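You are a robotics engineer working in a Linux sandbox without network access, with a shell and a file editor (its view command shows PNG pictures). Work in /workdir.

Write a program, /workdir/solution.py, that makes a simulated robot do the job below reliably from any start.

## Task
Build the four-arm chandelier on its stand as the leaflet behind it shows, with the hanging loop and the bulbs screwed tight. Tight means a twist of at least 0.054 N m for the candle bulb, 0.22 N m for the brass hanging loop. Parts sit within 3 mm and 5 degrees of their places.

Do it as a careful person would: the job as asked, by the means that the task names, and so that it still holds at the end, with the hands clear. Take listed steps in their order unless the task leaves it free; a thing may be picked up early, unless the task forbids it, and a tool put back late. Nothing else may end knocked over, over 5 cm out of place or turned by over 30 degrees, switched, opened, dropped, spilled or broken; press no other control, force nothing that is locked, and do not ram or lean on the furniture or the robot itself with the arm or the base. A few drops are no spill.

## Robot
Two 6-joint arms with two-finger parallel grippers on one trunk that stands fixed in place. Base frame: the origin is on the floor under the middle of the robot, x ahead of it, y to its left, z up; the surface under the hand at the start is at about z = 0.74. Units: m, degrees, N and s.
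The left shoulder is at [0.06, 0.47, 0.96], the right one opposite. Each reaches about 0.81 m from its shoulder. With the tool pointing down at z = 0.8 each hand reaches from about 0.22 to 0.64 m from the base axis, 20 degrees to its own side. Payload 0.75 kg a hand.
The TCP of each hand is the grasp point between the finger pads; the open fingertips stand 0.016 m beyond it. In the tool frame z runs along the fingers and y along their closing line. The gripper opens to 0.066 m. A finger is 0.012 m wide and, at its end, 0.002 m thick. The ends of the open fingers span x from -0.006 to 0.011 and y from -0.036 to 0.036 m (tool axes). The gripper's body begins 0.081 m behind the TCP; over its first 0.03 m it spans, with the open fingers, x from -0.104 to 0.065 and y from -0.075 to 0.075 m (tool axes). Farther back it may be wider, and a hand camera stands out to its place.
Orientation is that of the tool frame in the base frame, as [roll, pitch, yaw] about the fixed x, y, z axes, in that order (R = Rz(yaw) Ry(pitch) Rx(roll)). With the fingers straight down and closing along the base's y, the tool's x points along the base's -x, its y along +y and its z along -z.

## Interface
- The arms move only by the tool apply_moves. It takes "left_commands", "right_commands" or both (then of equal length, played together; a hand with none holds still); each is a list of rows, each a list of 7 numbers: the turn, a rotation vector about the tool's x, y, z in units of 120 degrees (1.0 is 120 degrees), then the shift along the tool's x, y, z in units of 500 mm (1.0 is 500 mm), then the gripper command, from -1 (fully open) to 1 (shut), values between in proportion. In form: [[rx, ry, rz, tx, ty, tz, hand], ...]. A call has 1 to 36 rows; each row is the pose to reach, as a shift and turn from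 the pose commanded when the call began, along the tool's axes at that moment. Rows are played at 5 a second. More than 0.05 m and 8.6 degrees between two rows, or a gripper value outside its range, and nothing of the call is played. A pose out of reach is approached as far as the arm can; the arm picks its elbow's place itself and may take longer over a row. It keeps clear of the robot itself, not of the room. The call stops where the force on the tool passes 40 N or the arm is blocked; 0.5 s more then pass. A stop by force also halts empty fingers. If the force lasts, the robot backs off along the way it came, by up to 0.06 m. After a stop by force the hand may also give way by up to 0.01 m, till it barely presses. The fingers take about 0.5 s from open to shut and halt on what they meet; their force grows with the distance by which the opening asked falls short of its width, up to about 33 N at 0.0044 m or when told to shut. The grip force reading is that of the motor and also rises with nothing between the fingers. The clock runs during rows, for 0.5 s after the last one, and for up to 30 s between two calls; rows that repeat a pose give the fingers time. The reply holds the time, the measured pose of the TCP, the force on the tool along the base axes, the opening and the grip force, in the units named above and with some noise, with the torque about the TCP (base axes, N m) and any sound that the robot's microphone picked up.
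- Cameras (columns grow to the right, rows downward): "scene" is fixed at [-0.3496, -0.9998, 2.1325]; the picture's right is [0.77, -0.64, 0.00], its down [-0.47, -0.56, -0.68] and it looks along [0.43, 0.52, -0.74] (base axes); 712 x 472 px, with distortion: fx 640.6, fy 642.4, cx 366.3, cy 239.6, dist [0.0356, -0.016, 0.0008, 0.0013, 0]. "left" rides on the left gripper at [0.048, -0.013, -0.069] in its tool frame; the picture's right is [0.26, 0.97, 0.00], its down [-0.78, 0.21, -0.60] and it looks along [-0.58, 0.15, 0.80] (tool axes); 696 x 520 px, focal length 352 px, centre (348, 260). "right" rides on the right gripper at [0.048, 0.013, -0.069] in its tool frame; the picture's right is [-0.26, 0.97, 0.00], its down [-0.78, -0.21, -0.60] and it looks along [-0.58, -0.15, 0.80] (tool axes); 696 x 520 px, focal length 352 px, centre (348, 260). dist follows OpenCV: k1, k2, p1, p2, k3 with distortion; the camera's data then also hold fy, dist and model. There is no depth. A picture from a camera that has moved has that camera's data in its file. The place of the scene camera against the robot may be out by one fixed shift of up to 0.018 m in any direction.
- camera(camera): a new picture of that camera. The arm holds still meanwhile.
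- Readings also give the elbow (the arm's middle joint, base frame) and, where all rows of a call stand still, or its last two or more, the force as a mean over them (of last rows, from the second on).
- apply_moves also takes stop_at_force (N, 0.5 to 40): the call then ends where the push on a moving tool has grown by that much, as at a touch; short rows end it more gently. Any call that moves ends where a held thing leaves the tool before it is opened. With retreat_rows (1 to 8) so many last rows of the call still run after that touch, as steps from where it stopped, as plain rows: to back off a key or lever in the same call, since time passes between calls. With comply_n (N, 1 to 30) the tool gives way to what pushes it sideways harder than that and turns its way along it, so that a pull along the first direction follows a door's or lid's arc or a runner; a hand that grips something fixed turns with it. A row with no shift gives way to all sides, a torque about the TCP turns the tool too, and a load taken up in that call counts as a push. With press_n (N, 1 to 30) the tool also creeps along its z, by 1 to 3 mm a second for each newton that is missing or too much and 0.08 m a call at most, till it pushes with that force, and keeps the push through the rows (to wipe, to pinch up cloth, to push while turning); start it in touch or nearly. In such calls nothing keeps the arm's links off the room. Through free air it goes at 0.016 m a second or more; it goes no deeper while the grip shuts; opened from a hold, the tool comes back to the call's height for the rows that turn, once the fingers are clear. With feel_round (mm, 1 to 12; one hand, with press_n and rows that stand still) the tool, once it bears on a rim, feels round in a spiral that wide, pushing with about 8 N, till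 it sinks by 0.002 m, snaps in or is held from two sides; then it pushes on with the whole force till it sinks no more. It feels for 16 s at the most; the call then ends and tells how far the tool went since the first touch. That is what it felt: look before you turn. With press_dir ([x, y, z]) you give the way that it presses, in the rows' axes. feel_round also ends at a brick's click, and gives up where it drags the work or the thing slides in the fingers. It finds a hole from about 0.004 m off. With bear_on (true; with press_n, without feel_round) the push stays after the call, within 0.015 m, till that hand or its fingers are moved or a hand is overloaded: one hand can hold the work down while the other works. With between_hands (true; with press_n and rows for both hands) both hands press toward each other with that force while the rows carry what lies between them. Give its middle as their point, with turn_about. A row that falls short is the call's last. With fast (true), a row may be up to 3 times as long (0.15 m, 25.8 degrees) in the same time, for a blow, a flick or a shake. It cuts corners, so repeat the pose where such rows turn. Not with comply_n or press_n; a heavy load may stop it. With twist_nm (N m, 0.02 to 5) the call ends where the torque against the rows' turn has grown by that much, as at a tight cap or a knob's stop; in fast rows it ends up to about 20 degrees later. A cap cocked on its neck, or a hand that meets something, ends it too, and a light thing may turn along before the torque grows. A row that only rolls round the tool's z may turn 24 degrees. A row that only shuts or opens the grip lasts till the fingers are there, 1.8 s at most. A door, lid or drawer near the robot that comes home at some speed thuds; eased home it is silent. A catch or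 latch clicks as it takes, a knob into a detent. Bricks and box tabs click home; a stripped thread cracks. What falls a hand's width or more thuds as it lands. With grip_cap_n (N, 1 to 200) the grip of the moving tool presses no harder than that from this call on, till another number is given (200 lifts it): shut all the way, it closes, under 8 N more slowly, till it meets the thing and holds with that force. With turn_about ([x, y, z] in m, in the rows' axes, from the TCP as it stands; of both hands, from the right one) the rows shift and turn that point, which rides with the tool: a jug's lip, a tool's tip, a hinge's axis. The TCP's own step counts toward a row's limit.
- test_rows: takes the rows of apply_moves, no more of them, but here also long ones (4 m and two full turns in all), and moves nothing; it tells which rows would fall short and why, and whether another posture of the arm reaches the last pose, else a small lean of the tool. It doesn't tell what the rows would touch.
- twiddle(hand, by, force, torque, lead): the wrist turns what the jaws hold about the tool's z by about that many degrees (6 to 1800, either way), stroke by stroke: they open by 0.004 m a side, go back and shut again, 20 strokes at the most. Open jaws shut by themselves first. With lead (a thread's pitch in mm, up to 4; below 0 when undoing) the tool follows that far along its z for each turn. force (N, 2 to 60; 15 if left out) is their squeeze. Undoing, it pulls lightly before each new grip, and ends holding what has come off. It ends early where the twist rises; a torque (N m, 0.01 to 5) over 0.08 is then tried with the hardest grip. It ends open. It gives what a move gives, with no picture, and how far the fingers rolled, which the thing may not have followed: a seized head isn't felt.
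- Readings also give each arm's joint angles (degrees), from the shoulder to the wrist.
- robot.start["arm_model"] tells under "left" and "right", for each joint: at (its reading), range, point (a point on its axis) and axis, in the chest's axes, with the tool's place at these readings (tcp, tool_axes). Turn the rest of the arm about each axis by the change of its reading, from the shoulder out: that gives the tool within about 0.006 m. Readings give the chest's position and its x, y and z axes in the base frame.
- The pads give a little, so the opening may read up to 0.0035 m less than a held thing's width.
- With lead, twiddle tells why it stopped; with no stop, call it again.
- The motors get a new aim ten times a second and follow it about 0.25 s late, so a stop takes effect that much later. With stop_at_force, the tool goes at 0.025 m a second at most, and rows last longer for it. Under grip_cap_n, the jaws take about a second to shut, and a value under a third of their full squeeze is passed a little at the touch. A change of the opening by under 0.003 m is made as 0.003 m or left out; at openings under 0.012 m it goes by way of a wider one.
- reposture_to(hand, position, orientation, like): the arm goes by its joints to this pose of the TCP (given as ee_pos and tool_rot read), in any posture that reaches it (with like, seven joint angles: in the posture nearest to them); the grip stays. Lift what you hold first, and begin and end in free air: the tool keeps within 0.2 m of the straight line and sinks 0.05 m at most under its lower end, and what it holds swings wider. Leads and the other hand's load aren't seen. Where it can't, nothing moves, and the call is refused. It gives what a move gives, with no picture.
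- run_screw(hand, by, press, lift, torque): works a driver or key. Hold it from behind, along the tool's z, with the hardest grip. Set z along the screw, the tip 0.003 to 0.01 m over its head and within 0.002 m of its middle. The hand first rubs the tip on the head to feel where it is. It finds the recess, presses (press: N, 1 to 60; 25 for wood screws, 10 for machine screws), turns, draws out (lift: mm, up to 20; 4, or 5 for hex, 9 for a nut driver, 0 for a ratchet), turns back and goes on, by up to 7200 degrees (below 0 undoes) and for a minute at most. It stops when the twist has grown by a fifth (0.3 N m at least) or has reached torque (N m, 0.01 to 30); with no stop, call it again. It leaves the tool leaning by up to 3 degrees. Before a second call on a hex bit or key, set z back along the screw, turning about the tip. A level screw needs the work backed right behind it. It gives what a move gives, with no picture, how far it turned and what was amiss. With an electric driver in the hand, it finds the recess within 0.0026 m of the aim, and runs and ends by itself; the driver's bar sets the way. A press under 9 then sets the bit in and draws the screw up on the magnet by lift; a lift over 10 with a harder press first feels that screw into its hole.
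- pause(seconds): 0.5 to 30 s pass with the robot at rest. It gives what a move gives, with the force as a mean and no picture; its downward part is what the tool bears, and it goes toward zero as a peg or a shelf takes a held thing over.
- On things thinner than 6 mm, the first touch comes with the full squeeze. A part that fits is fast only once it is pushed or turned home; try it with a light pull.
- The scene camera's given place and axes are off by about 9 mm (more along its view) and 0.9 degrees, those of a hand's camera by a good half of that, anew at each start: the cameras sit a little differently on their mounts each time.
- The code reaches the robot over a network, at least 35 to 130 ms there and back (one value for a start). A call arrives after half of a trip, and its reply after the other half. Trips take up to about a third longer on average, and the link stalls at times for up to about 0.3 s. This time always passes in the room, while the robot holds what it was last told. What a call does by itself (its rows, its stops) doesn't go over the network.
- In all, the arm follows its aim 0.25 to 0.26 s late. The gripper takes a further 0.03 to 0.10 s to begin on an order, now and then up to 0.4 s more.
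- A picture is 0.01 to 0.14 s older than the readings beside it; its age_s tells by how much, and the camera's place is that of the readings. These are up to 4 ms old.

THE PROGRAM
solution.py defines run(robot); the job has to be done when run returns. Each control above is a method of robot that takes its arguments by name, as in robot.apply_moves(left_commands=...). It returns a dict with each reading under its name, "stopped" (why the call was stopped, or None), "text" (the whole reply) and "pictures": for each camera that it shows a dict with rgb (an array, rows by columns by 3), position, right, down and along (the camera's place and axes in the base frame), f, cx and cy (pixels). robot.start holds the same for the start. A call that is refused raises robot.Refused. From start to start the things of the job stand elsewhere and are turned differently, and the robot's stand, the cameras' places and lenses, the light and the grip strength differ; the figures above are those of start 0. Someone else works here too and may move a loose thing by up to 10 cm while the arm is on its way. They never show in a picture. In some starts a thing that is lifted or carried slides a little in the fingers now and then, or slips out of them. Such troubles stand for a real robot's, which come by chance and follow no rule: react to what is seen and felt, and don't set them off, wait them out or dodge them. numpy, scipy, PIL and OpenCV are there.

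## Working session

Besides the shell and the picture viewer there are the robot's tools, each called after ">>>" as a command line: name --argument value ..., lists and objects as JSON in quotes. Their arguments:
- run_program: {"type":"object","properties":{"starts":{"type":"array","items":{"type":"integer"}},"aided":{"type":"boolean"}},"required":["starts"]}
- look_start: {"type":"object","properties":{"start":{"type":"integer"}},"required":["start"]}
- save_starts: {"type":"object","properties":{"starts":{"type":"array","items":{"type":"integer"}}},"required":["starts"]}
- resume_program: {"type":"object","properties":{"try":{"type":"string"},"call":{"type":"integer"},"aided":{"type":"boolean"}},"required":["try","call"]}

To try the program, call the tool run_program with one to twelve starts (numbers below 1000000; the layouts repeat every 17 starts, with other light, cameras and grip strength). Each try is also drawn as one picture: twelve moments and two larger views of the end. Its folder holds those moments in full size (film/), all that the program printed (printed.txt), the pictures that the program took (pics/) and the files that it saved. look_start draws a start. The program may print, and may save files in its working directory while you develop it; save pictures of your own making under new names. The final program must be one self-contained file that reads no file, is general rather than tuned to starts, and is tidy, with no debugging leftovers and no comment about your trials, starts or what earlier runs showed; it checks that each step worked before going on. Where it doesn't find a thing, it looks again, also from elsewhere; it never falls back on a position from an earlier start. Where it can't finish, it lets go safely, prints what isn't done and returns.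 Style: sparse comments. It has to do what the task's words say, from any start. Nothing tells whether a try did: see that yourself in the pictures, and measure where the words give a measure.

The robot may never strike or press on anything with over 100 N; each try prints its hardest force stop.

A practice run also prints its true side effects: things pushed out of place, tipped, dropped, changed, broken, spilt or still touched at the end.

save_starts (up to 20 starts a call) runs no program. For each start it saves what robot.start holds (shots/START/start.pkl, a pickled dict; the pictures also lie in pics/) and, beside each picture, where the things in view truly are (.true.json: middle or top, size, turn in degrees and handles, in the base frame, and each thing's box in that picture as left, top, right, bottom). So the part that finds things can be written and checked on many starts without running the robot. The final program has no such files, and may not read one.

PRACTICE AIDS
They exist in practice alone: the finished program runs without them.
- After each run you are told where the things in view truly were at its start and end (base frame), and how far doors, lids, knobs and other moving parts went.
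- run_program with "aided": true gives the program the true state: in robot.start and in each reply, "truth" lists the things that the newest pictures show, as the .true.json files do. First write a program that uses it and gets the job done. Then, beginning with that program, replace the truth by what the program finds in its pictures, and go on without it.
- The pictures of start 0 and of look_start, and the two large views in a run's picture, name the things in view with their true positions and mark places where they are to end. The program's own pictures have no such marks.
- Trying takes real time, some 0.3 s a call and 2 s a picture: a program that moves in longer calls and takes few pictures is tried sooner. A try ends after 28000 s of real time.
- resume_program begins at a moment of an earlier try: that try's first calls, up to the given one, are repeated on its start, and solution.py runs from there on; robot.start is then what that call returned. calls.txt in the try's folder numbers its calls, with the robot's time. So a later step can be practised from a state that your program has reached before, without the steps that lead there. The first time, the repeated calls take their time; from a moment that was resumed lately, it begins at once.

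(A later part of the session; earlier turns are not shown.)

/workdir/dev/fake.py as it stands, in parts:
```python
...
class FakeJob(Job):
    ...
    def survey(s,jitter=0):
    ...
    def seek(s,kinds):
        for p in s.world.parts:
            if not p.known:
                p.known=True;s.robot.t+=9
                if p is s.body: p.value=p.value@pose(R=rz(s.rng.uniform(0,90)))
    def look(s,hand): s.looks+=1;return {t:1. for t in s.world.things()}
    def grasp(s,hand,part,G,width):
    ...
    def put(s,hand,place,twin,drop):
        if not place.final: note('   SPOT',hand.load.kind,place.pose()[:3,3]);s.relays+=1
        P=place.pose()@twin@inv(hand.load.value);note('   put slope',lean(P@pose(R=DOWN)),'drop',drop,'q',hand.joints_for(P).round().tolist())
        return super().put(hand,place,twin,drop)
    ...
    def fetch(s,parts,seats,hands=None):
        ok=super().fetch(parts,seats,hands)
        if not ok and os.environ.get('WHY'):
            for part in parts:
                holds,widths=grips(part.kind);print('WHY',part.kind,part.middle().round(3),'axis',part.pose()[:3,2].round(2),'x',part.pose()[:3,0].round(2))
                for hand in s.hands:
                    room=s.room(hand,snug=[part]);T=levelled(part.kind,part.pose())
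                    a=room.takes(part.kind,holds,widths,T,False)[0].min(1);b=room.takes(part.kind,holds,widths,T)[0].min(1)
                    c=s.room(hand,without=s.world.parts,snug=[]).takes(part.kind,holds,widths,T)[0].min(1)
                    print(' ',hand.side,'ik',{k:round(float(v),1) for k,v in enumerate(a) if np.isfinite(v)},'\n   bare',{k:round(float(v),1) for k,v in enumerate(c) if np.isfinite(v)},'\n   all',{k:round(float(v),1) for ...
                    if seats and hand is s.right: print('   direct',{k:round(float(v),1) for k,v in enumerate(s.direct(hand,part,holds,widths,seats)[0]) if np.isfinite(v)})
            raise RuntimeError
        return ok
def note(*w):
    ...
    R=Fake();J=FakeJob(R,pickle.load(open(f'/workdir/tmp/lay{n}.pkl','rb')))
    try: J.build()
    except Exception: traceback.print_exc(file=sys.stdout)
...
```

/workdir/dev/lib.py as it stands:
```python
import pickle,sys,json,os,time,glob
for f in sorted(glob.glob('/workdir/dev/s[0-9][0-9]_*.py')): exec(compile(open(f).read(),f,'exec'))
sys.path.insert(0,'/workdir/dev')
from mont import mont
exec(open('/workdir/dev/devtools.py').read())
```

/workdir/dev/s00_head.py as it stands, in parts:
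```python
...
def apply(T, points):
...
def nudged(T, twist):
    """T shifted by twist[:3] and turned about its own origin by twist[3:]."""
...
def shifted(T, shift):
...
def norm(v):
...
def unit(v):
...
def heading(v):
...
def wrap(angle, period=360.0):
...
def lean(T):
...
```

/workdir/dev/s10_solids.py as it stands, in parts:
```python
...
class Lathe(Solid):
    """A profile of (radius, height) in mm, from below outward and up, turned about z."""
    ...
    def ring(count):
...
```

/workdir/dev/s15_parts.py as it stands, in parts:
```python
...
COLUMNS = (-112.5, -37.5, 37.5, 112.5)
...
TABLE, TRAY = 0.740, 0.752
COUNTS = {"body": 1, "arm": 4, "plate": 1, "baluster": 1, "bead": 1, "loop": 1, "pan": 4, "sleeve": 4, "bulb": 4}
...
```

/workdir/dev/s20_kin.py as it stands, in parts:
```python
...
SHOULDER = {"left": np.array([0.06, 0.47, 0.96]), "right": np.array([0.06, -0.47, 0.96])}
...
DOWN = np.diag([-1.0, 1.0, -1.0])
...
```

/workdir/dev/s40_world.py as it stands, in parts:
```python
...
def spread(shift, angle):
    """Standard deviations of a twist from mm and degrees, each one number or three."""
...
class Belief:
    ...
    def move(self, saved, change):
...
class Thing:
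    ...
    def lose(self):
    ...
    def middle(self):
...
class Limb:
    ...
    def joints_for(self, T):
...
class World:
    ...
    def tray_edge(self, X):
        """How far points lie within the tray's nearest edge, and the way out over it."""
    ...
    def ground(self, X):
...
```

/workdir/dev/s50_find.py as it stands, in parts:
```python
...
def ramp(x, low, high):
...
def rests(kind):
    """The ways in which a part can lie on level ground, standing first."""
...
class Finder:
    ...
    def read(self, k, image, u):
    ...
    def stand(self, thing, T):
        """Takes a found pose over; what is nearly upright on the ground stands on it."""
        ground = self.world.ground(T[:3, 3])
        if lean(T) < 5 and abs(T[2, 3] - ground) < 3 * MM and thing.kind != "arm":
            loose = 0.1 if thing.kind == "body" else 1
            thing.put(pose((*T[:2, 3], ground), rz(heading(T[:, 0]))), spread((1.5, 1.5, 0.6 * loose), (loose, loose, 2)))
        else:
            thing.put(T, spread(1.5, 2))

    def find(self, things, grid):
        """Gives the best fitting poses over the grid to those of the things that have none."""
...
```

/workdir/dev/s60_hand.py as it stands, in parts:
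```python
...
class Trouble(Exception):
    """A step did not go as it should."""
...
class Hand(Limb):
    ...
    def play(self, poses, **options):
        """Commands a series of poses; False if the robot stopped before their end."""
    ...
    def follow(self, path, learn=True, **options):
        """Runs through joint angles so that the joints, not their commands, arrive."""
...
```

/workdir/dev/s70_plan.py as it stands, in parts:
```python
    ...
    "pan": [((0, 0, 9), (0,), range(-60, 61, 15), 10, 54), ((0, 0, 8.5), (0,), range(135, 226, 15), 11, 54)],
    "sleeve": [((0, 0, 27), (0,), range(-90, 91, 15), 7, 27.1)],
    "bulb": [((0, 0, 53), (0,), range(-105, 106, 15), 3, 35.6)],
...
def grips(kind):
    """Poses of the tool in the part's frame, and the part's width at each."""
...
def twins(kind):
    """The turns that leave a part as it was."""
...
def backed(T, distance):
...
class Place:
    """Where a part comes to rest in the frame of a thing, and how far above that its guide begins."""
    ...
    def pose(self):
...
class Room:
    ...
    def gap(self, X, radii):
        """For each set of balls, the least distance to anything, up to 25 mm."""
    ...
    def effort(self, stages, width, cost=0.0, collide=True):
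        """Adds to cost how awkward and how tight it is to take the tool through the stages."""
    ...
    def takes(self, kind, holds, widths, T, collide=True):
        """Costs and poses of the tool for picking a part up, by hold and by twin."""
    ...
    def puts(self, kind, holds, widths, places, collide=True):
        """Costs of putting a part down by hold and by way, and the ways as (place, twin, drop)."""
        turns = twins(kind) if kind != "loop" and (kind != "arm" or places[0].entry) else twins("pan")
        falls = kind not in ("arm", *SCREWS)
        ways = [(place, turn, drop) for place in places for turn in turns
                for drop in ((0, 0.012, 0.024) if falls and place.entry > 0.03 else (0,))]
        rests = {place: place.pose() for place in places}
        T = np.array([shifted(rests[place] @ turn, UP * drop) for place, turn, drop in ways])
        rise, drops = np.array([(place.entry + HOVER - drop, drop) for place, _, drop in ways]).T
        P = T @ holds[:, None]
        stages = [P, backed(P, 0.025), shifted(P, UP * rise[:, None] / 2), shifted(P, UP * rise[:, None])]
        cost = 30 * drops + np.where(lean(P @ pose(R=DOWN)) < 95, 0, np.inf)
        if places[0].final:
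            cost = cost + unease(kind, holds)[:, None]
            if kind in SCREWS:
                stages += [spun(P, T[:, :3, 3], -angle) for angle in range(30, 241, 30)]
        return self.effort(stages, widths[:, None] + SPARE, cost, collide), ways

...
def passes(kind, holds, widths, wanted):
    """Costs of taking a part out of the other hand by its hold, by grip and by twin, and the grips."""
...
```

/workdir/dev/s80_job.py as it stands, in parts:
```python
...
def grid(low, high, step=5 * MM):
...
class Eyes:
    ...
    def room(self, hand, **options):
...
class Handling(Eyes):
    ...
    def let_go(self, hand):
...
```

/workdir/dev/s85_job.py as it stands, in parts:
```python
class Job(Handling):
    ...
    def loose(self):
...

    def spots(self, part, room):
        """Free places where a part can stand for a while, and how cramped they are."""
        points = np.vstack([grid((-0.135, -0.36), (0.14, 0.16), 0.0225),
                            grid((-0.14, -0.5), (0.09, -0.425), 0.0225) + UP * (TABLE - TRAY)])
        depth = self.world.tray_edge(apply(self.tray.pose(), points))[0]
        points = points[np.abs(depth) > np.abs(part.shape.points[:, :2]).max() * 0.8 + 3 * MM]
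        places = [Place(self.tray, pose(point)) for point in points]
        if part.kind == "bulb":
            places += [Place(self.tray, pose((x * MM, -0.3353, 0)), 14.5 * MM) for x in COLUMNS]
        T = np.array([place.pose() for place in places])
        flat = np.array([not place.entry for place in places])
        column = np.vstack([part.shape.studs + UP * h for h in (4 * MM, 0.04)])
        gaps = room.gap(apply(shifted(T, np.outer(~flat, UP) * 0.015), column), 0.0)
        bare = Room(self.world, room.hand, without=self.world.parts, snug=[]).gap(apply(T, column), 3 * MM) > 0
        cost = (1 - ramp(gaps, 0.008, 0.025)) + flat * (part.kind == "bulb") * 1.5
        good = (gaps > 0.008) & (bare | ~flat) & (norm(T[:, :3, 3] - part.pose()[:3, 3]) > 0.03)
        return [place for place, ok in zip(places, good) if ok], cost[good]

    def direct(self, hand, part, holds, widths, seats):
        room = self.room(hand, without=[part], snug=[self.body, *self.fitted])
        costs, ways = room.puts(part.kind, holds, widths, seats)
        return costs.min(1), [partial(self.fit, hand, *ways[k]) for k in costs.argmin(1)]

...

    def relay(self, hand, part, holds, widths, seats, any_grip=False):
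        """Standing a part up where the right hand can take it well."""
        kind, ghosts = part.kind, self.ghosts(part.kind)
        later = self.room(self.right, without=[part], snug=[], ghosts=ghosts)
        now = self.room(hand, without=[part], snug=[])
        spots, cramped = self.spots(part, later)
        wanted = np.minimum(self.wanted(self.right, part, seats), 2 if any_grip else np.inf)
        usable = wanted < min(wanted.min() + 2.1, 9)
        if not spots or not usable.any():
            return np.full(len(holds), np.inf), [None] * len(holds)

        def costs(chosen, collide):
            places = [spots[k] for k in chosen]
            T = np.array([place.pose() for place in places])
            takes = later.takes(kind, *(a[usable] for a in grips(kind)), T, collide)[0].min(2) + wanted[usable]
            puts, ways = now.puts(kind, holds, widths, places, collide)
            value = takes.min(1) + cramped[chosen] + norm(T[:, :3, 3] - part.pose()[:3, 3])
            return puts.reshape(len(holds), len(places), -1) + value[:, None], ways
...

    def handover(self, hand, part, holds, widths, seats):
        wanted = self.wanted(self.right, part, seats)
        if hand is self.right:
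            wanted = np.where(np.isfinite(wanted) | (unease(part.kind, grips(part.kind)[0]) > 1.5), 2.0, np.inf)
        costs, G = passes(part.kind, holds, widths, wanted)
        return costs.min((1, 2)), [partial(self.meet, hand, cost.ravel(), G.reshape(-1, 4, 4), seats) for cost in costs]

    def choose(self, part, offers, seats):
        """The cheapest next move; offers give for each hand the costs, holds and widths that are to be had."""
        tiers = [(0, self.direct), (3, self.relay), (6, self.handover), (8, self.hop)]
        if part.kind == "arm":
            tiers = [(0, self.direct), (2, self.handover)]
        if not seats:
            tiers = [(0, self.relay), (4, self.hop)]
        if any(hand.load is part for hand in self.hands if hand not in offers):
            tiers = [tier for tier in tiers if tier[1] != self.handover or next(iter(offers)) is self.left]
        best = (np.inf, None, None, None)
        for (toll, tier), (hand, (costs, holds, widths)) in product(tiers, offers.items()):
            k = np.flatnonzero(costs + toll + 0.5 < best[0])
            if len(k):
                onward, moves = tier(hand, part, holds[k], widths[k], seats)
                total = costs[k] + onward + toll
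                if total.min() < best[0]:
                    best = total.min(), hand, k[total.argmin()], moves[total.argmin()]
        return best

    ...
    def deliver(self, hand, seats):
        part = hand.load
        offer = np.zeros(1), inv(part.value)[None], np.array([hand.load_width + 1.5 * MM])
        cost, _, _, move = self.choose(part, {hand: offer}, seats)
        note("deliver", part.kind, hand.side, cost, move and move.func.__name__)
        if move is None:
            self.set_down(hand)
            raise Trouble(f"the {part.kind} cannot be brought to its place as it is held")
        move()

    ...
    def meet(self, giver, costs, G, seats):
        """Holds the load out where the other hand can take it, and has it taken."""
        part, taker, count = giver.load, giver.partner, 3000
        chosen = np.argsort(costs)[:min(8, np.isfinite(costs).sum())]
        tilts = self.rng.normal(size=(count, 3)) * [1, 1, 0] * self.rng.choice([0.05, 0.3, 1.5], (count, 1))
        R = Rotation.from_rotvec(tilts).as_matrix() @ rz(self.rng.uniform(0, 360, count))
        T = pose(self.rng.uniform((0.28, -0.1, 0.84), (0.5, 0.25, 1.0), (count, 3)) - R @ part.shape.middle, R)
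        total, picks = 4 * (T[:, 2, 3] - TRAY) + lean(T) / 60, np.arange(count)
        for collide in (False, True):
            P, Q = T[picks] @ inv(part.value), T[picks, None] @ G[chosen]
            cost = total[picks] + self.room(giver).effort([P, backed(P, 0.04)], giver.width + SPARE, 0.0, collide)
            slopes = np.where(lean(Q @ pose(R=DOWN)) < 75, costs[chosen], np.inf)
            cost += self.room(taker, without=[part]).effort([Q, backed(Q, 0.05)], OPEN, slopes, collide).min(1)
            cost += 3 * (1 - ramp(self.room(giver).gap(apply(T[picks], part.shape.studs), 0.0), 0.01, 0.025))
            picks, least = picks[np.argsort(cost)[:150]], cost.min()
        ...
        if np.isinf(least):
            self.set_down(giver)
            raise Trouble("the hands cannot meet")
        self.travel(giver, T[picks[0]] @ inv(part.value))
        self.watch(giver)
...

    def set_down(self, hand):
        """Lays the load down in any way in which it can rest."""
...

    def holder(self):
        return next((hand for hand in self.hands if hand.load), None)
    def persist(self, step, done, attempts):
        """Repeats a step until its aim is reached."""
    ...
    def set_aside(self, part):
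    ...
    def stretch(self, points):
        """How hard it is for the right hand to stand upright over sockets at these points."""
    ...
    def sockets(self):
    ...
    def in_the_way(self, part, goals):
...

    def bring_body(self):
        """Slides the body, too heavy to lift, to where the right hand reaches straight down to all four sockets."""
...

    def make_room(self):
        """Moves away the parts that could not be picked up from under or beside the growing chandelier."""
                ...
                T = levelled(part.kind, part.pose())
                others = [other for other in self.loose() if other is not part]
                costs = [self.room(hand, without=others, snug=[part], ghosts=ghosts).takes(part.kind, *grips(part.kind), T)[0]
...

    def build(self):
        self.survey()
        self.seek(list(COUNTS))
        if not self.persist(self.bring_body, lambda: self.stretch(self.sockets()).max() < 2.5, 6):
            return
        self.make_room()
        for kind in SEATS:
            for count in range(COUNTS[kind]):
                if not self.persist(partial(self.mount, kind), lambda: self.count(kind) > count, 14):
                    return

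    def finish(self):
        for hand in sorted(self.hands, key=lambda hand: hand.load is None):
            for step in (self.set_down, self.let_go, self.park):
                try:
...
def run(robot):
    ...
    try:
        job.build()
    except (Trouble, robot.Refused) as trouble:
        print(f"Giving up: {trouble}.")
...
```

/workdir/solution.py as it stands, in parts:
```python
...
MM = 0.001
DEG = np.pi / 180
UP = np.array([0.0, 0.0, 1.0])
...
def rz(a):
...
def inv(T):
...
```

View /workdir/tmp/m.jpg

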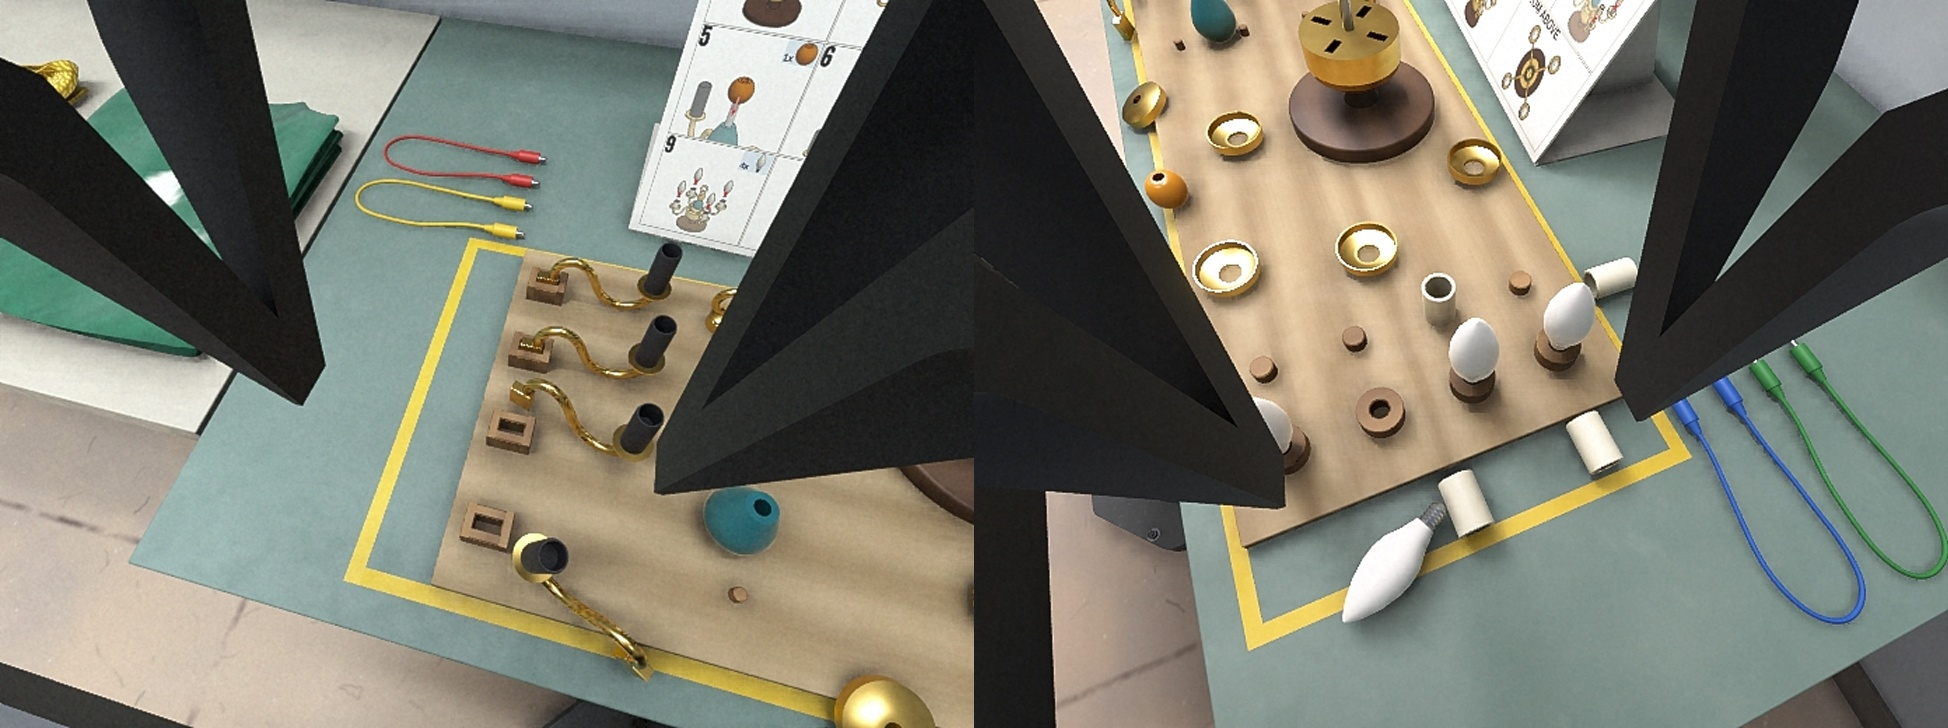

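```bash
cd /workdir; export OMP_NUM_THREADS=1 OPENBLAS_NUM_THREADS=1; python - <<'E'
p='dev/s85_job.py';s=open(p).read()
a=s.index("    def spots(self");b=s.index("    def direct(self")
s=s[:a]+'''    def spots(self, part, room):
        """Free places where a part can stand for a while, and how cramped they are."""
        points = np.vstack([grid((-0.135, -0.36), (0.14, 0.16), 0.0225),
                            grid((-0.14, -0.52), (0.09, -0.425), 0.0225) + UP * (TABLE - TRAY)])
        depth = self.world.tray_edge(apply(self.tray.pose(), points))[0]
        places = [Place(self.tray, pose(point)) for point in points[np.abs(depth) > part.shape.high[1] + 2 * MM]]
        if part.kind == "bulb":
            places += [Place(self.tray, pose((x * MM, -0.3353, 0)), 14.5 * MM) for x in COLUMNS]
        if part.kind == "arm":
            places = [Place(self.tray, pose((x * MM, 0.36, 0), rz(-90)), 17 * MM) for x in COLUMNS]
        T, entries = np.array([place.pose() for place in places]), np.array([place.entry for place in places])
        column = apply(T, np.vstack([part.shape.studs + UP * h for h in (3 * MM, 0.04)]))
        gaps = room.gap(column + np.outer(entries, UP)[:, None], 0.0)
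        bare = self.room(room.hand, without=self.world.parts, snug=[]).gap(column + UP * 2 * MM, 4 * MM) > 0
        cost = 1 - ramp(gaps, 0.008, 0.025) + (entries == 0) * (part.kind == "bulb") * 1.5
        good = (gaps > 0.008) & (bare | (entries > 0)) & (norm(T[:, :3, 3] - part.pose()[:3, 3]) > 0.01)
        return [place for place, ok in zip(places, good) if ok], cost[good]

'''+s[b:]
s=s.replace('''        """Standing a part up where the right hand can take it well."""
        kind, ghosts = part.kind, self.ghosts(part.kind)
        later = self.room(self.right, without=[part], snug=[], ghosts=ghosts)
''','''        """Standing a part up where it can be taken well: by the right hand, or an arm by the left."""
        kind, taker = part.kind, self.left if part.kind == "arm" else self.right
        later = self.room(taker, without=[part], snug=[], ghosts=self.ghosts(kind))
''')
s=s.replace('''        wanted = np.minimum(self.wanted(self.right, part, seats), 2 if any_grip else np.inf)
''','''        wanted = np.minimum(self.wanted(self.right, part, seats), 2 if any_grip else np.inf)
        if kind == "arm":
            wanted = passes(kind, *grips(kind), wanted)[0].min((1, 2))
''')
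s=s.replace("tiers = [(0, self.direct), (2, self.handover)]","tiers = [(0, self.direct), (2, self.handover), (6, self.relay)]")
s=s.replace("others = [other for other in self.loose() if other is not part]",
"others = [other for other in self.loose() if list(SEATS).index(other.kind) < list(SEATS).index(part.kind)]")
a=s.index("    def bring_body(self");b=s.index("    def make_room(self")
s=s[:a]+'''    def choose_berth(self):
        start = self.body.pose()[:3, 3]
        goals = apply(self.tray.pose(), grid((-0.118, -0.19), (0.06, 0.1)))
        outward = unit((goals - SHOULDER["right"]) * [1, 1, 0])
        pegs = self.room(self.right, without=self.world.parts, snug=[])
        cost = np.where(pegs.gap(goals[:, None] + Lathe.ring(60) * 0.081 + UP * 5 * MM, 2 * MM) > 0, 0, np.inf)
        cost += self.stretch(goals + 0.105 * outward) + 3 * norm(goals - start)
        cost += ((0.076 - self.world.tray_edge(goals)[0]).clip(0) / 0.02) ** 2
        for part in self.loose():
            crowding = 1 - ramp(norm((goals - part.middle())[:, :2]), 0.12, 0.22)
            cost += 0.4 * np.maximum(self.in_the_way(part, goals), crowding)
        note("berth", goals[cost.argmin()], "from", start, "cost", cost.min())
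        return goals[cost.argmin()]

    def bring_body(self):
        """Slides the body, too heavy to lift, to where the right hand reaches straight down to all four sockets."""
        self.berth = self.choose_berth()
        for part in self.loose() * 2:
            if part.known and self.in_the_way(part, self.berth[None])[0]:
                self.set_aside(part)
        B, berth, self.berth = self.body.pose(), self.berth, None
        angle = wrap(heading(berth - SHOULDER["right"]) + 45 - heading(B[:, 0]), 90)
        motion, best = np.r_[berth - B[:3, 3], UP * angle * DEG], (np.inf,)

        def moved(T, share):
            return nudged(B, motion * share) @ inv(B) @ T

        for hand, share in product(self.hands, (1, 0.5)):
            cost, G = self.room(hand, snug=[self.body]).takes("body", *grips("body"), B)
            stages = [moved(G, share * k / 4) for k in (1, 2, 3, 4)]
            cost = self.room(hand, without=[self.body]).effort(stages + [backed(stages[3], 0.03)], 0.02, cost + 8 * (1 - share))
            best = min(best, (cost.min(), hand, G.reshape(-1, 4, 4)[cost.argmin()], share), key=lambda entry: entry[0])
        if np.isinf(best[0]):
            raise Trouble("the body cannot be reached")
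        _, hand, G, share = best
        note("drag", best[0], hand.side, lean(G @ pose(R=DOWN)), "turn", angle, "yaw to be", heading(B[:, 0]) + angle)
        self.grasp(hand, self.body, G, grips("body")[1][0])
        B = pose(self.body.pose()[:3, 3])
        path = [moved(hand.pose(), s) for s in np.linspace(0, share, int(norm(motion[:3]) / 0.006 + abs(angle) / 4) + 2)]
        if hand.follow(hand.joints_for(np.array(path[1:])), learn=False):
            lag = (path[-1] - hand.pose())[:3, 3] * [1, 1, 0]
            note("lag", lag)
            hand.play([shifted(hand.command, lag * min(0.8, 0.015 / norm(lag).clip(MM)) * k / 3) for k in (1, 2, 3, 3)])
        self.body.put(pose(self.body.pose()[:3, 3] * [1, 1, 0] + UP * TRAY), spread(3, 3))
        self.let_go(hand)
        self.body.lose()

'''+s[b:]
s=s.replace("lambda: self.stretch(self.sockets()).max() < 2.5, 6)","lambda: self.stretch(self.sockets()).max() < 3, 6)")
open(p,'w').write(s)
p='dev/s70_plan.py';s=open(p).read()
s=s.replace('''    "sleeve": [((0, 0, 27), (0,), range(-90, 91, 15), 7, 27.1)],''','''    "sleeve": [((0, 0, 27), (0,), range(-90, 91, 15), 7, 27.1), ((0, 0, 19), (0,), (-75, -60, -45, 45, 60, 75), 10, 27.1),
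               ((0, 0, 35), (0,), range(-75, 76, 15), 10, 27.1)],''')
open(p,'w').write(s)
p='dev/s50_find.py';s=open(p).read()
s=s.replace('''        else:
            thing.put(T, spread(1.5, 2))
''','''        else:
            X = apply(T, thing.shape.hull)
            sunk = (self.world.ground(X) - X[:, 2]).max()
            thing.put(shifted(T, UP * sunk * (abs(sunk) < 4 * MM)), spread((1.5, 1.5, 1), 2))
''')
open(p,'w').write(s)
p='dev/fake.py';s=open(p).read()
s=s.replace("if p is s.body: p.value=p.value@pose(R=rz(s.rng.uniform(0,90)))","if p is s.body: p.value=p.value@pose(R=rz(heading(p.value[:3,3]-SHOULDER['right'])+45+s.rng.normal()*12))")
s=s.replace('''                    if seats and hand is s.right''','''                    if hand is s.right or part.kind=='arm':
                        a=room.takes(part.kind,holds,widths,T,False)[0];c=s.room(hand,without=s.world.parts,snug=[]).takes(part.kind,holds,widths,T)[0]
                        for o in s.world.parts:
                            d=s.room(hand,without=[x for x in s.world.parts if x is not o],snug=[part]).takes(part.kind,holds,widths,T)[0]
                            if np.isfinite(d).sum()<np.isfinite(c).sum(): print('   blocker',o.kind,o.middle().round(3),np.isfinite(c).sum(),'->',np.isfinite(d).sum())
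                    if seats and hand is s.right''')
open(p,'w').write(s)
E
cat > tmp/all.sh <<'E'
export OMP_NUM_THREADS=1 OPENBLAS_NUM_THREADS=1
python dev/fake.py 0 1 2 3 4 5 > tmp/o1.txt 2>&1 &
python dev/fake.py 6 7 9 13 14 15 > tmp/o2.txt 2>&1; wait
cat tmp/o1.txt tmp/o2.txt | grep -E "SUMMARY|Trying|!!|tight route|Error|File|berth|Not fitted|WHY|blocker" | cut -c1-150 | uniq | head -${1:-70}
E
WHY=1 bash tmp/all.sh 90 | grep -v File
```

```text
[  45   0.3] berth [ 0.353 -0.151  0.752] from [ 0.363 -0.017  0.752] cost 2.110
SUMMARY 0 fitted 20 sim 892 calls 366 looks 123 relays 4 cpu 7
[  45   0.2] berth [ 0.364 -0.16   0.752] from [ 0.5   -0.101  0.752] cost 1.684
SUMMARY 1 fitted 20 sim 867 calls 356 looks 119 relays 3 cpu 6
[  45   0.1] berth [ 0.434 -0.227  0.752] from [ 0.589 -0.067  0.752] cost 4.787
SUMMARY 2 fitted 20 sim 1006 calls 411 looks 142 relays 7 cpu 9
[  45   0.2] berth [ 0.355 -0.153  0.752] from [ 0.491 -0.054  0.752] cost 1.984
SUMMARY 3 fitted 20 sim 876 calls 364 looks 123 relays 4 cpu 8
[  45   0.2] berth [ 0.375 -0.174  0.752] from [ 0.495 -0.055  0.752] cost 2.165
SUMMARY 4 fitted 20 sim 912 calls 374 looks 127 relays 5 cpu 7
[  45   0.1] berth [ 0.358 -0.154  0.752] from [ 0.486 -0.067  0.752] cost 2.484
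SUMMARY 5 fitted 20 sim 897 calls 371 looks 127 relays 5 cpu 8
[  45   0.3] berth [ 0.353 -0.149  0.752] from [ 0.475 -0.079  0.752] cost 2.006
SUMMARY 6 fitted 20 sim 886 calls 362 looks 123 relays 4 cpu 6
[  45   0.2] berth [ 0.356 -0.154  0.752] from [ 0.491 -0.06   0.752] cost 2.196
WHY bulb [ 0.293 -0.045  0.961] axis [-0.01  0.02  1.  ] x [-0.08  1.   -0.02]
   blocker body [ 0.356 -0.154  0.848] 168 -> 162
   blocker baluster [ 0.356 -0.154  0.878] 168 -> 167
   blocker bead [ 0.356 -0.154  0.919] 168 -> 162
   blocker loop [ 0.356 -0.154  0.959] 168 -> 147
   blocker bulb [ 0.476 -0.147  0.928] 168 -> 164
   blocker bulb [ 0.363 -0.274  0.928] 168 -> 166
   blocker bulb [ 0.236 -0.161  0.928] 168 -> 158
    raise RuntimeError
RuntimeError
Not fitted: 1 x bulb.
SUMMARY 7 fitted 19 sim 842 calls 347 looks 123 relays 5 cpu 9
[  45   0.2] berth [ 0.427 -0.215  0.752] from [ 0.593 -0.042  0.752] cost 6.296
SUMMARY 9 fitted 20 sim 932 calls 382 looks 131 relays 6 cpu 8
[  45   0.1] berth [ 0.363 -0.163  0.752] from [ 0.493 -0.048  0.752] cost 1.826
SUMMARY 13 fitted 20 sim 866 calls 355 looks 119 relays 3 cpu 6
[  45   0.1] berth [ 0.357 -0.155  0.752] from [ 0.491 -0.049  0.752] cost 1.592
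SUMMARY 14 fitted 20 sim 858 calls 355 looks 119 relays 3 cpu 6
[  45   0.2] berth [ 0.365 -0.16   0.752] from [ 0.502 -0.017  0.752] cost 2.368
SUMMARY 15 fitted 20 sim 872 calls 356 looks 119 relays 3 cpu 6
```

```bash
cd /workdir; export OMP_NUM_THREADS=1 OPENBLAS_NUM_THREADS=1; sed -n '/=== layout 7/,/SUMMARY 7/p' tmp/o2.txt | grep -v -E "deliver|long route" | cut -c1-330 | sed -n '1,200p' | grep -E "bulb|sleeve|WHY|ik|bare|all|direct|meet|room" | head -60; cat tmp/o1.txt tmp/o2.txt | grep -E "put slope" | awk '{print int($5+0.5)}' | sort -n | uniq -c | tr '\n' ';'; cat tmp/o1.txt tmp/o2.txt | grep -c "long route"
```

```text
[ 130   1.7] room pan 0.271 0.025
[ 130   1.7] room sleeve 0.000 0.025
[ 130   1.7] room plate 0.011 0.025
[ 130   1.7] room pan 0.051 0.025
[ 130   1.7] room bulb 0.105 0.025
[ 130   1.7] room bead 0.000 0.025
[ 173   2.1] plan arm left cost 2.991 take 0.991 grip 101 meet
[ 183   2.3] meet 0.316 [0.428 0.011 0.812] 4.453
[ 211   2.5] plan arm left cost 2.996 take 0.996 grip 80 meet
[ 222   2.7] meet 0.241 [0.436 0.017 0.811] 0.300
[ 507   4.8] plan sleeve right cost 0.000 take 0.000 grip 6 fit
[ 532   5.0] plan sleeve right cost 3.103 take 0.325 grip 29 fit
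[ 532   5.1] plan sleeve right cost 2.837 take 1.837 grip 21 fit
[ 532   5.2] plan sleeve right cost 1.563 take 0.563 grip 3 fit
[ 560   5.4] plan sleeve right cost 3.103 take 0.325 grip 29 fit
[ 560   5.4] plan sleeve right cost 2.837 take 1.837 grip 21 fit
[ 584   5.6] plan sleeve right cost 3.103 take 0.325 grip 29 fit
[ 608   5.8] plan bulb right cost 0.613 take 0.613 grip 7 fit
[ 675   6.0] plan bulb right cost 0.000 take 0.000 grip 7 fit
[ 741   6.2] plan bulb right cost 0.000 take 0.000 grip 7 fit
[ 809   7.5] plan bulb right cost 9.982 take 0.082 grip 14 meet
[ 820   8.1] meet 4.518 [ 0.293 -0.046  0.913] 1.181
WHY bulb [ 0.293 -0.045  0.961] axis [-0.01  0.02  1.  ] x [-0.08  1.   -0.02]
  left ik {2: 1.6, 3: 1.0, 4: 0.6, 5: 0.3, 6: 0.1, 8: 0.1, 9: 0.3, 10: 0.6, 11: 1.0, 12: 1.6} 
   bare {2: 1.6, 3: 1.0, 4: 0.6, 5: 0.3, 6: 0.1, 8: 0.1, 9: 0.3, 10: 0.6, 11: 1.0, 12: 1.6} 
   all {2: 1.6, 3: 1.0, 4: 0.6, 5: 0.3, 6: 0.1, 8: 0.1, 9: 0.3, 10: 0.6, 11: 1.0, 12: 1.6}
  right ik {2: 1.5, 3: 1.0, 4: 0.5, 5: 0.2, 6: 0.1, 7: 0.0, 8: 0.1, 9: 0.2, 10: 0.5, 11: 1.0, 12: 1.5} 
   bare {2: 1.5, 3: 1.0, 4: 0.5, 5: 0.2, 6: 0.1, 7: 0.0, 8: 0.1, 9: 0.2, 10: 0.5, 11: 1.0, 12: 1.5} 
   all {2: 1.6, 3: 1.0, 4: 0.5, 5: 0.2, 6: 0.1, 7: 0.0, 8: 0.1, 9: 0.2, 10: 0.5, 11: 1.0, 12: 1.6}
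   blocker bulb [ 0.476 -0.147  0.928] 168 -> 164
   blocker bulb [ 0.363 -0.274  0.928] 168 -> 166
   blocker bulb [ 0.236 -0.161  0.928] 168 -> 158
   direct {6: 2.2, 7: 0.0}
Traceback (most recent call last):
  File "/workdir/dev/s85_job.py", line 185, in meet
[ 826   8.6]    SPOT bulb [0.279 0.067 0.765]
Not fitted: 1 x bulb.
SUMMARY 7 fitted 19 sim 842 calls 347 looks 123 relays 5 cpu 9
    291 0;41
```

```bash
cd /workdir; df -h /workdir | tail -1; du -sh runs; export OMP_NUM_THREADS=1 OPENBLAS_NUM_THREADS=1; python - <<'E'
p='dev/s85_job.py';s=open(p).read()
a=s.index("    def spots(self");b=s.index("    def direct(self")
s=s[:a]+'''    def spots(self, part, room, rest):
        """Free places where a part can rest for a while, upright or not, and how cramped they are."""
        step = 0.045 if rest or part.kind == "arm" else 0.0225
        points = np.vstack([grid((-0.135, -0.36), (0.14, 0.3), step),
                            grid((-0.14, -0.52), (0.09, -0.425), step) + UP * (TABLE - TRAY)])
        R = rests(part.kind)[rest]
        low = pose(-UP * (part.shape.hull @ R[2]).min() - R @ part.shape.middle * [1, 1, 0], R) if rest else np.eye(4)
        T = (pose(points)[:, None] @ twins("pan")[::3 if rest else 24] @ low).reshape(-1, 4, 4)
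        X = apply(self.tray.pose() @ T, part.shape.studs)
        places = [Place(self.tray, t) for t in T[np.ptp(self.world.ground(X), axis=1) == 0]]
        if part.kind == "bulb" and not rest:
            places += [Place(self.tray, pose((x * MM, -0.3353, 0)), 14.5 * MM) for x in COLUMNS]
        if part.kind == "arm" and not rest:
            places = [Place(self.tray, pose((x * MM, 0.36, 0), rz(-90)), 17 * MM) for x in COLUMNS]
        T, entries = np.array([place.pose() for place in places]), np.array([place.entry for place in places])
        column = np.hstack([apply(T, part.shape.studs) + UP * h for h in (3 * MM, 0.04)])
        gaps = room.gap(column + np.outer(entries, UP)[:, None], 0.0)
        bare = self.room(room.hand, without=self.world.parts, snug=[]).gap(column + UP * 2 * MM, 4 * MM) > 0
        cost = 1 - ramp(gaps, 0.008, 0.025) + (entries == 0) * (part.kind == "bulb") * 1.5
        good = (gaps > 0.008) & (bare | (entries > 0)) & (norm(T[:, :3, 3] - part.pose()[:3, 3]) > 0.01)
        return [place for place, ok in zip(places, good) if ok], cost[good]

'''+s[b:]
a=s.index("    def relay(self");b=s.index("    def handover(self")
s=s[:a]+'''    def relay(self, hand, part, holds, widths, seats, rest=0, any_grip=False):
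        """Putting a part down where it can be taken better: by the right hand, or an arm by the left."""
        kind, taker = part.kind, self.left if part.kind == "arm" else self.right
        later = self.room(taker, without=[part], snug=[], ghosts=self.ghosts(kind))
        now = self.room(hand, without=[part], snug=[])
        spots, cramped = self.spots(part, later, rest)
        wanted = self.wanted(self.right, part, seats)
        if kind == "arm":
            wanted = passes(kind, *grips(kind), wanted)[0].min((1, 2))
        if any_grip:
            wanted = np.minimum(wanted, 1 + (lean(grips(kind)[0] @ pose(R=DOWN)) / 45).clip(0, 2) ** 2)
        usable = np.isfinite(wanted)
        best, moves = np.full(len(holds), np.inf), [None] * len(holds)
        if not spots or not usable.any():
            return best, moves

        def costs(chosen, collide):
            places = [spots[k] for k in chosen]
            T = np.array([place.pose() for place in places])
            takes = later.takes(kind, *(a[usable] for a in grips(kind)), T, collide)[0].min(2) + wanted[usable]
            puts, ways = now.puts(kind, holds, widths, places, collide)
            value = takes.min(1) + cramped[chosen] + norm(T[:, :3, 3] - part.pose()[:3, 3])
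            return puts.reshape(len(holds), len(places), -1) + value[:, None], ways

        centres = np.array([spot.pose()[:3, 3] for spot in spots])
        rough = np.concatenate([costs(k, False)[0].min((0, 2)) for k in np.array_split(range(len(spots)), len(spots) // 10 + 1)])
        rough += 2 * (1 - ramp(norm(centres - (self.body.pose()[:3, 3] if self.berth is None else self.berth)), 0.14, 0.24))
        for count in range(16):
            if np.isinf(rough.min()) or count >= 3 and best.min() < 1.5 + count / 4:
                break
            k = rough.argmin()
            rough += 0.5 * (norm(centres - centres[k]) < 0.04)
            rough[k] = np.inf
            cost, ways = costs([k], True)
            for i in np.flatnonzero(cost.min((1, 2)) < best):
                best[i], moves[i] = cost[i].min(), partial(self.put, hand, *ways[cost[i].argmin()])
        return best, moves

'''+s[b:]
a=s.index("    def choose(self");b=s.index("        best = (np.inf, None, None, None)")
s=s[:a]+'''    def choose(self, part, offers, seats):
        """The cheapest next move; offers give for each hand the costs, holds and widths that are to be had."""
        tiers = [(0, self.direct), (2 if part.kind == "arm" else 7, self.handover)] if seats else []
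        tiers += [(6 if part.kind == "arm" else 3, self.relay), (8, partial(self.relay, any_grip=True))]
        tiers += [(9, partial(self.relay, rest=k, any_grip=True)) for k in range(1, len(rests(part.kind)))]
        tiers.sort(key=lambda tier: tier[0])
'''+s[b:]
s=s.replace('''        cost, _, _, move = self.choose(part, {hand: offer}, seats)
        note("deliver", part.kind, hand.side, cost, move and move.func.__name__)
        if move is None:
            self.set_down(hand)
            raise''','''        cost, _, _, move = self.choose(part, {hand: offer}, seats)
        note("deliver", part.kind, hand.side, cost, move and move.func.__name__)
        if move is None:
            raise''')
s=s.replace('''            self.set_down(giver)
            raise Trouble("the hands cannot meet")''','''            self.deliver(giver, [])
            raise Trouble("the hands cannot meet")''')
a=s.index("    def set_down(self");b=s.index("    def holder(self")
s=s[:a]+s[b:]
s=s.replace("for step in (self.set_down, self.let_go, self.park):","for step in (partial(self.deliver, seats=[]), self.let_go, self.park):")
s=s.replace('''    def build(self):
        self.survey()
        self.seek(list(COUNTS))
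        if not self.persist(self.bring_body, lambda: self.stretch(self.sockets()).max() < 3, 6):
            return
        self.make_room()
        for kind in SEATS:
            for count in range(COUNTS[kind]):
                if not self.persist(partial(self.mount, kind), lambda: self.count(kind) > count, 14):
                    return
''','''    def prepare(self):
        if not self.tray.known:
            self.survey()
        self.seek(list(COUNTS))
        if not self.persist(self.bring_body, lambda: self.stretch(self.sockets()).max() < 3, 6):
            raise Trouble("the body cannot be brought within reach")
        self.make_room()

    def assemble(self):
        for kind in SEATS:
            for count in range(COUNTS[kind]):
                if not self.persist(partial(self.mount, kind), lambda: self.count(kind) > count, 14):
                    raise Trouble(f"the next {kind} cannot be fitted")
''')
s=s.replace("        job.build()\n","        job.prepare()\n        job.assemble()\n")
open(p,'w').write(s)
p='dev/s70_plan.py';s=open(p).read()
s=s.replace('''        turns = twins(kind) if kind != "loop" and (kind != "arm" or places[0].entry) else twins("pan")
''','''        turns = twins("pan" if kind == "loop" and lean(places[0].T) < 5 else kind)
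''')
open(p,'w').write(s)
p='dev/fake.py';s=open(p).read()
s=s.replace("try: J.build()","try: J.prepare();J.assemble()")
s=s.replace("note('   put slope',lean(P@pose(R=DOWN)),","note('   put slope',round(float(lean(P@pose(R=DOWN)))),hand.load.kind,hand.side,")
open(p,'w').write(s)
E
bash tmp/all.sh 90 | grep -v -E "File|berth"; cat tmp/o1.txt tmp/o2.txt | grep -E "put slope" | sed 's/.*put slope//' | awk '{print $2,$3,$1,$5}' | sort | uniq -c | tr '\n' ';' | tr -s ' '
```

```text
/dev/vda        252G  3.4G   78G   5% /
719M	runs
SUMMARY 0 fitted 20 sim 892 calls 366 looks 123 relays 4 cpu 7
SUMMARY 1 fitted 20 sim 867 calls 356 looks 119 relays 3 cpu 6
SUMMARY 2 fitted 20 sim 1013 calls 412 looks 142 relays 7 cpu 10
SUMMARY 3 fitted 20 sim 872 calls 364 looks 123 relays 4 cpu 8
SUMMARY 4 fitted 20 sim 912 calls 374 looks 127 relays 5 cpu 8
SUMMARY 5 fitted 20 sim 897 calls 371 looks 127 relays 5 cpu 9
SUMMARY 6 fitted 20 sim 886 calls 362 looks 123 relays 4 cpu 7
Trying again: the other hand cannot take the bulb.
[ 849  29.5]    tight route 0.025 0.000 0.000
Not fitted: 1 x bulb.
SUMMARY 7 fitted 19 sim 866 calls 360 looks 135 relays 5 cpu 29
SUMMARY 9 fitted 20 sim 932 calls 382 looks 131 relays 6 cpu 8
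SUMMARY 13 fitted 20 sim 866 calls 355 looks 119 relays 3 cpu 6
SUMMARY 14 fitted 20 sim 858 calls 355 looks 119 relays 3 cpu 6
SUMMARY 15 fitted 20 sim 872 calls 356 looks 119 relays 3 cpu 6
 1 arm left 0 0; 9 arm left 15 0; 12 arm left 30 0; 1 arm left 45 0; 23 arm right 0 0; 2 arm right 15 0; 1 arm right 30 0; 1 baluster left 15 0; 2 baluster left 45 0; 6 baluster right 0 0; 2 baluster right 15 0; 4 baluster right 30 0; 2 bead left 30 0; 5 bead left 45 0; 6 bead right 0 0; 3 bead right 15 0; 1 bead right 30 0; 45 bulb right 0 0; 2 bulb right 15 0; 1 bulb right 21 0; 9 loop left 15 0; 2 loop left 30 0; 1 loop left 45 0; 12 loop right 0 0; 1 loop right 30 0; 1 pan left 15 0; 1 pan left 45 0; 56 pan right 0 0; 11 pan right 15 0; 3 pan right 30 0; 1 plate right 0 0; 1 plate right 15 0; 8 plate right 15 0.012; 4 plate right 30 0; 1 plate right 30 0.012; 31 sleeve right 0 0; 5 sleeve right 15 0; 1 sleeve right 30 0; 8 sleeve right 45 0; 1 sleeve right 60 0; 4 sleeve right 75 0;
```

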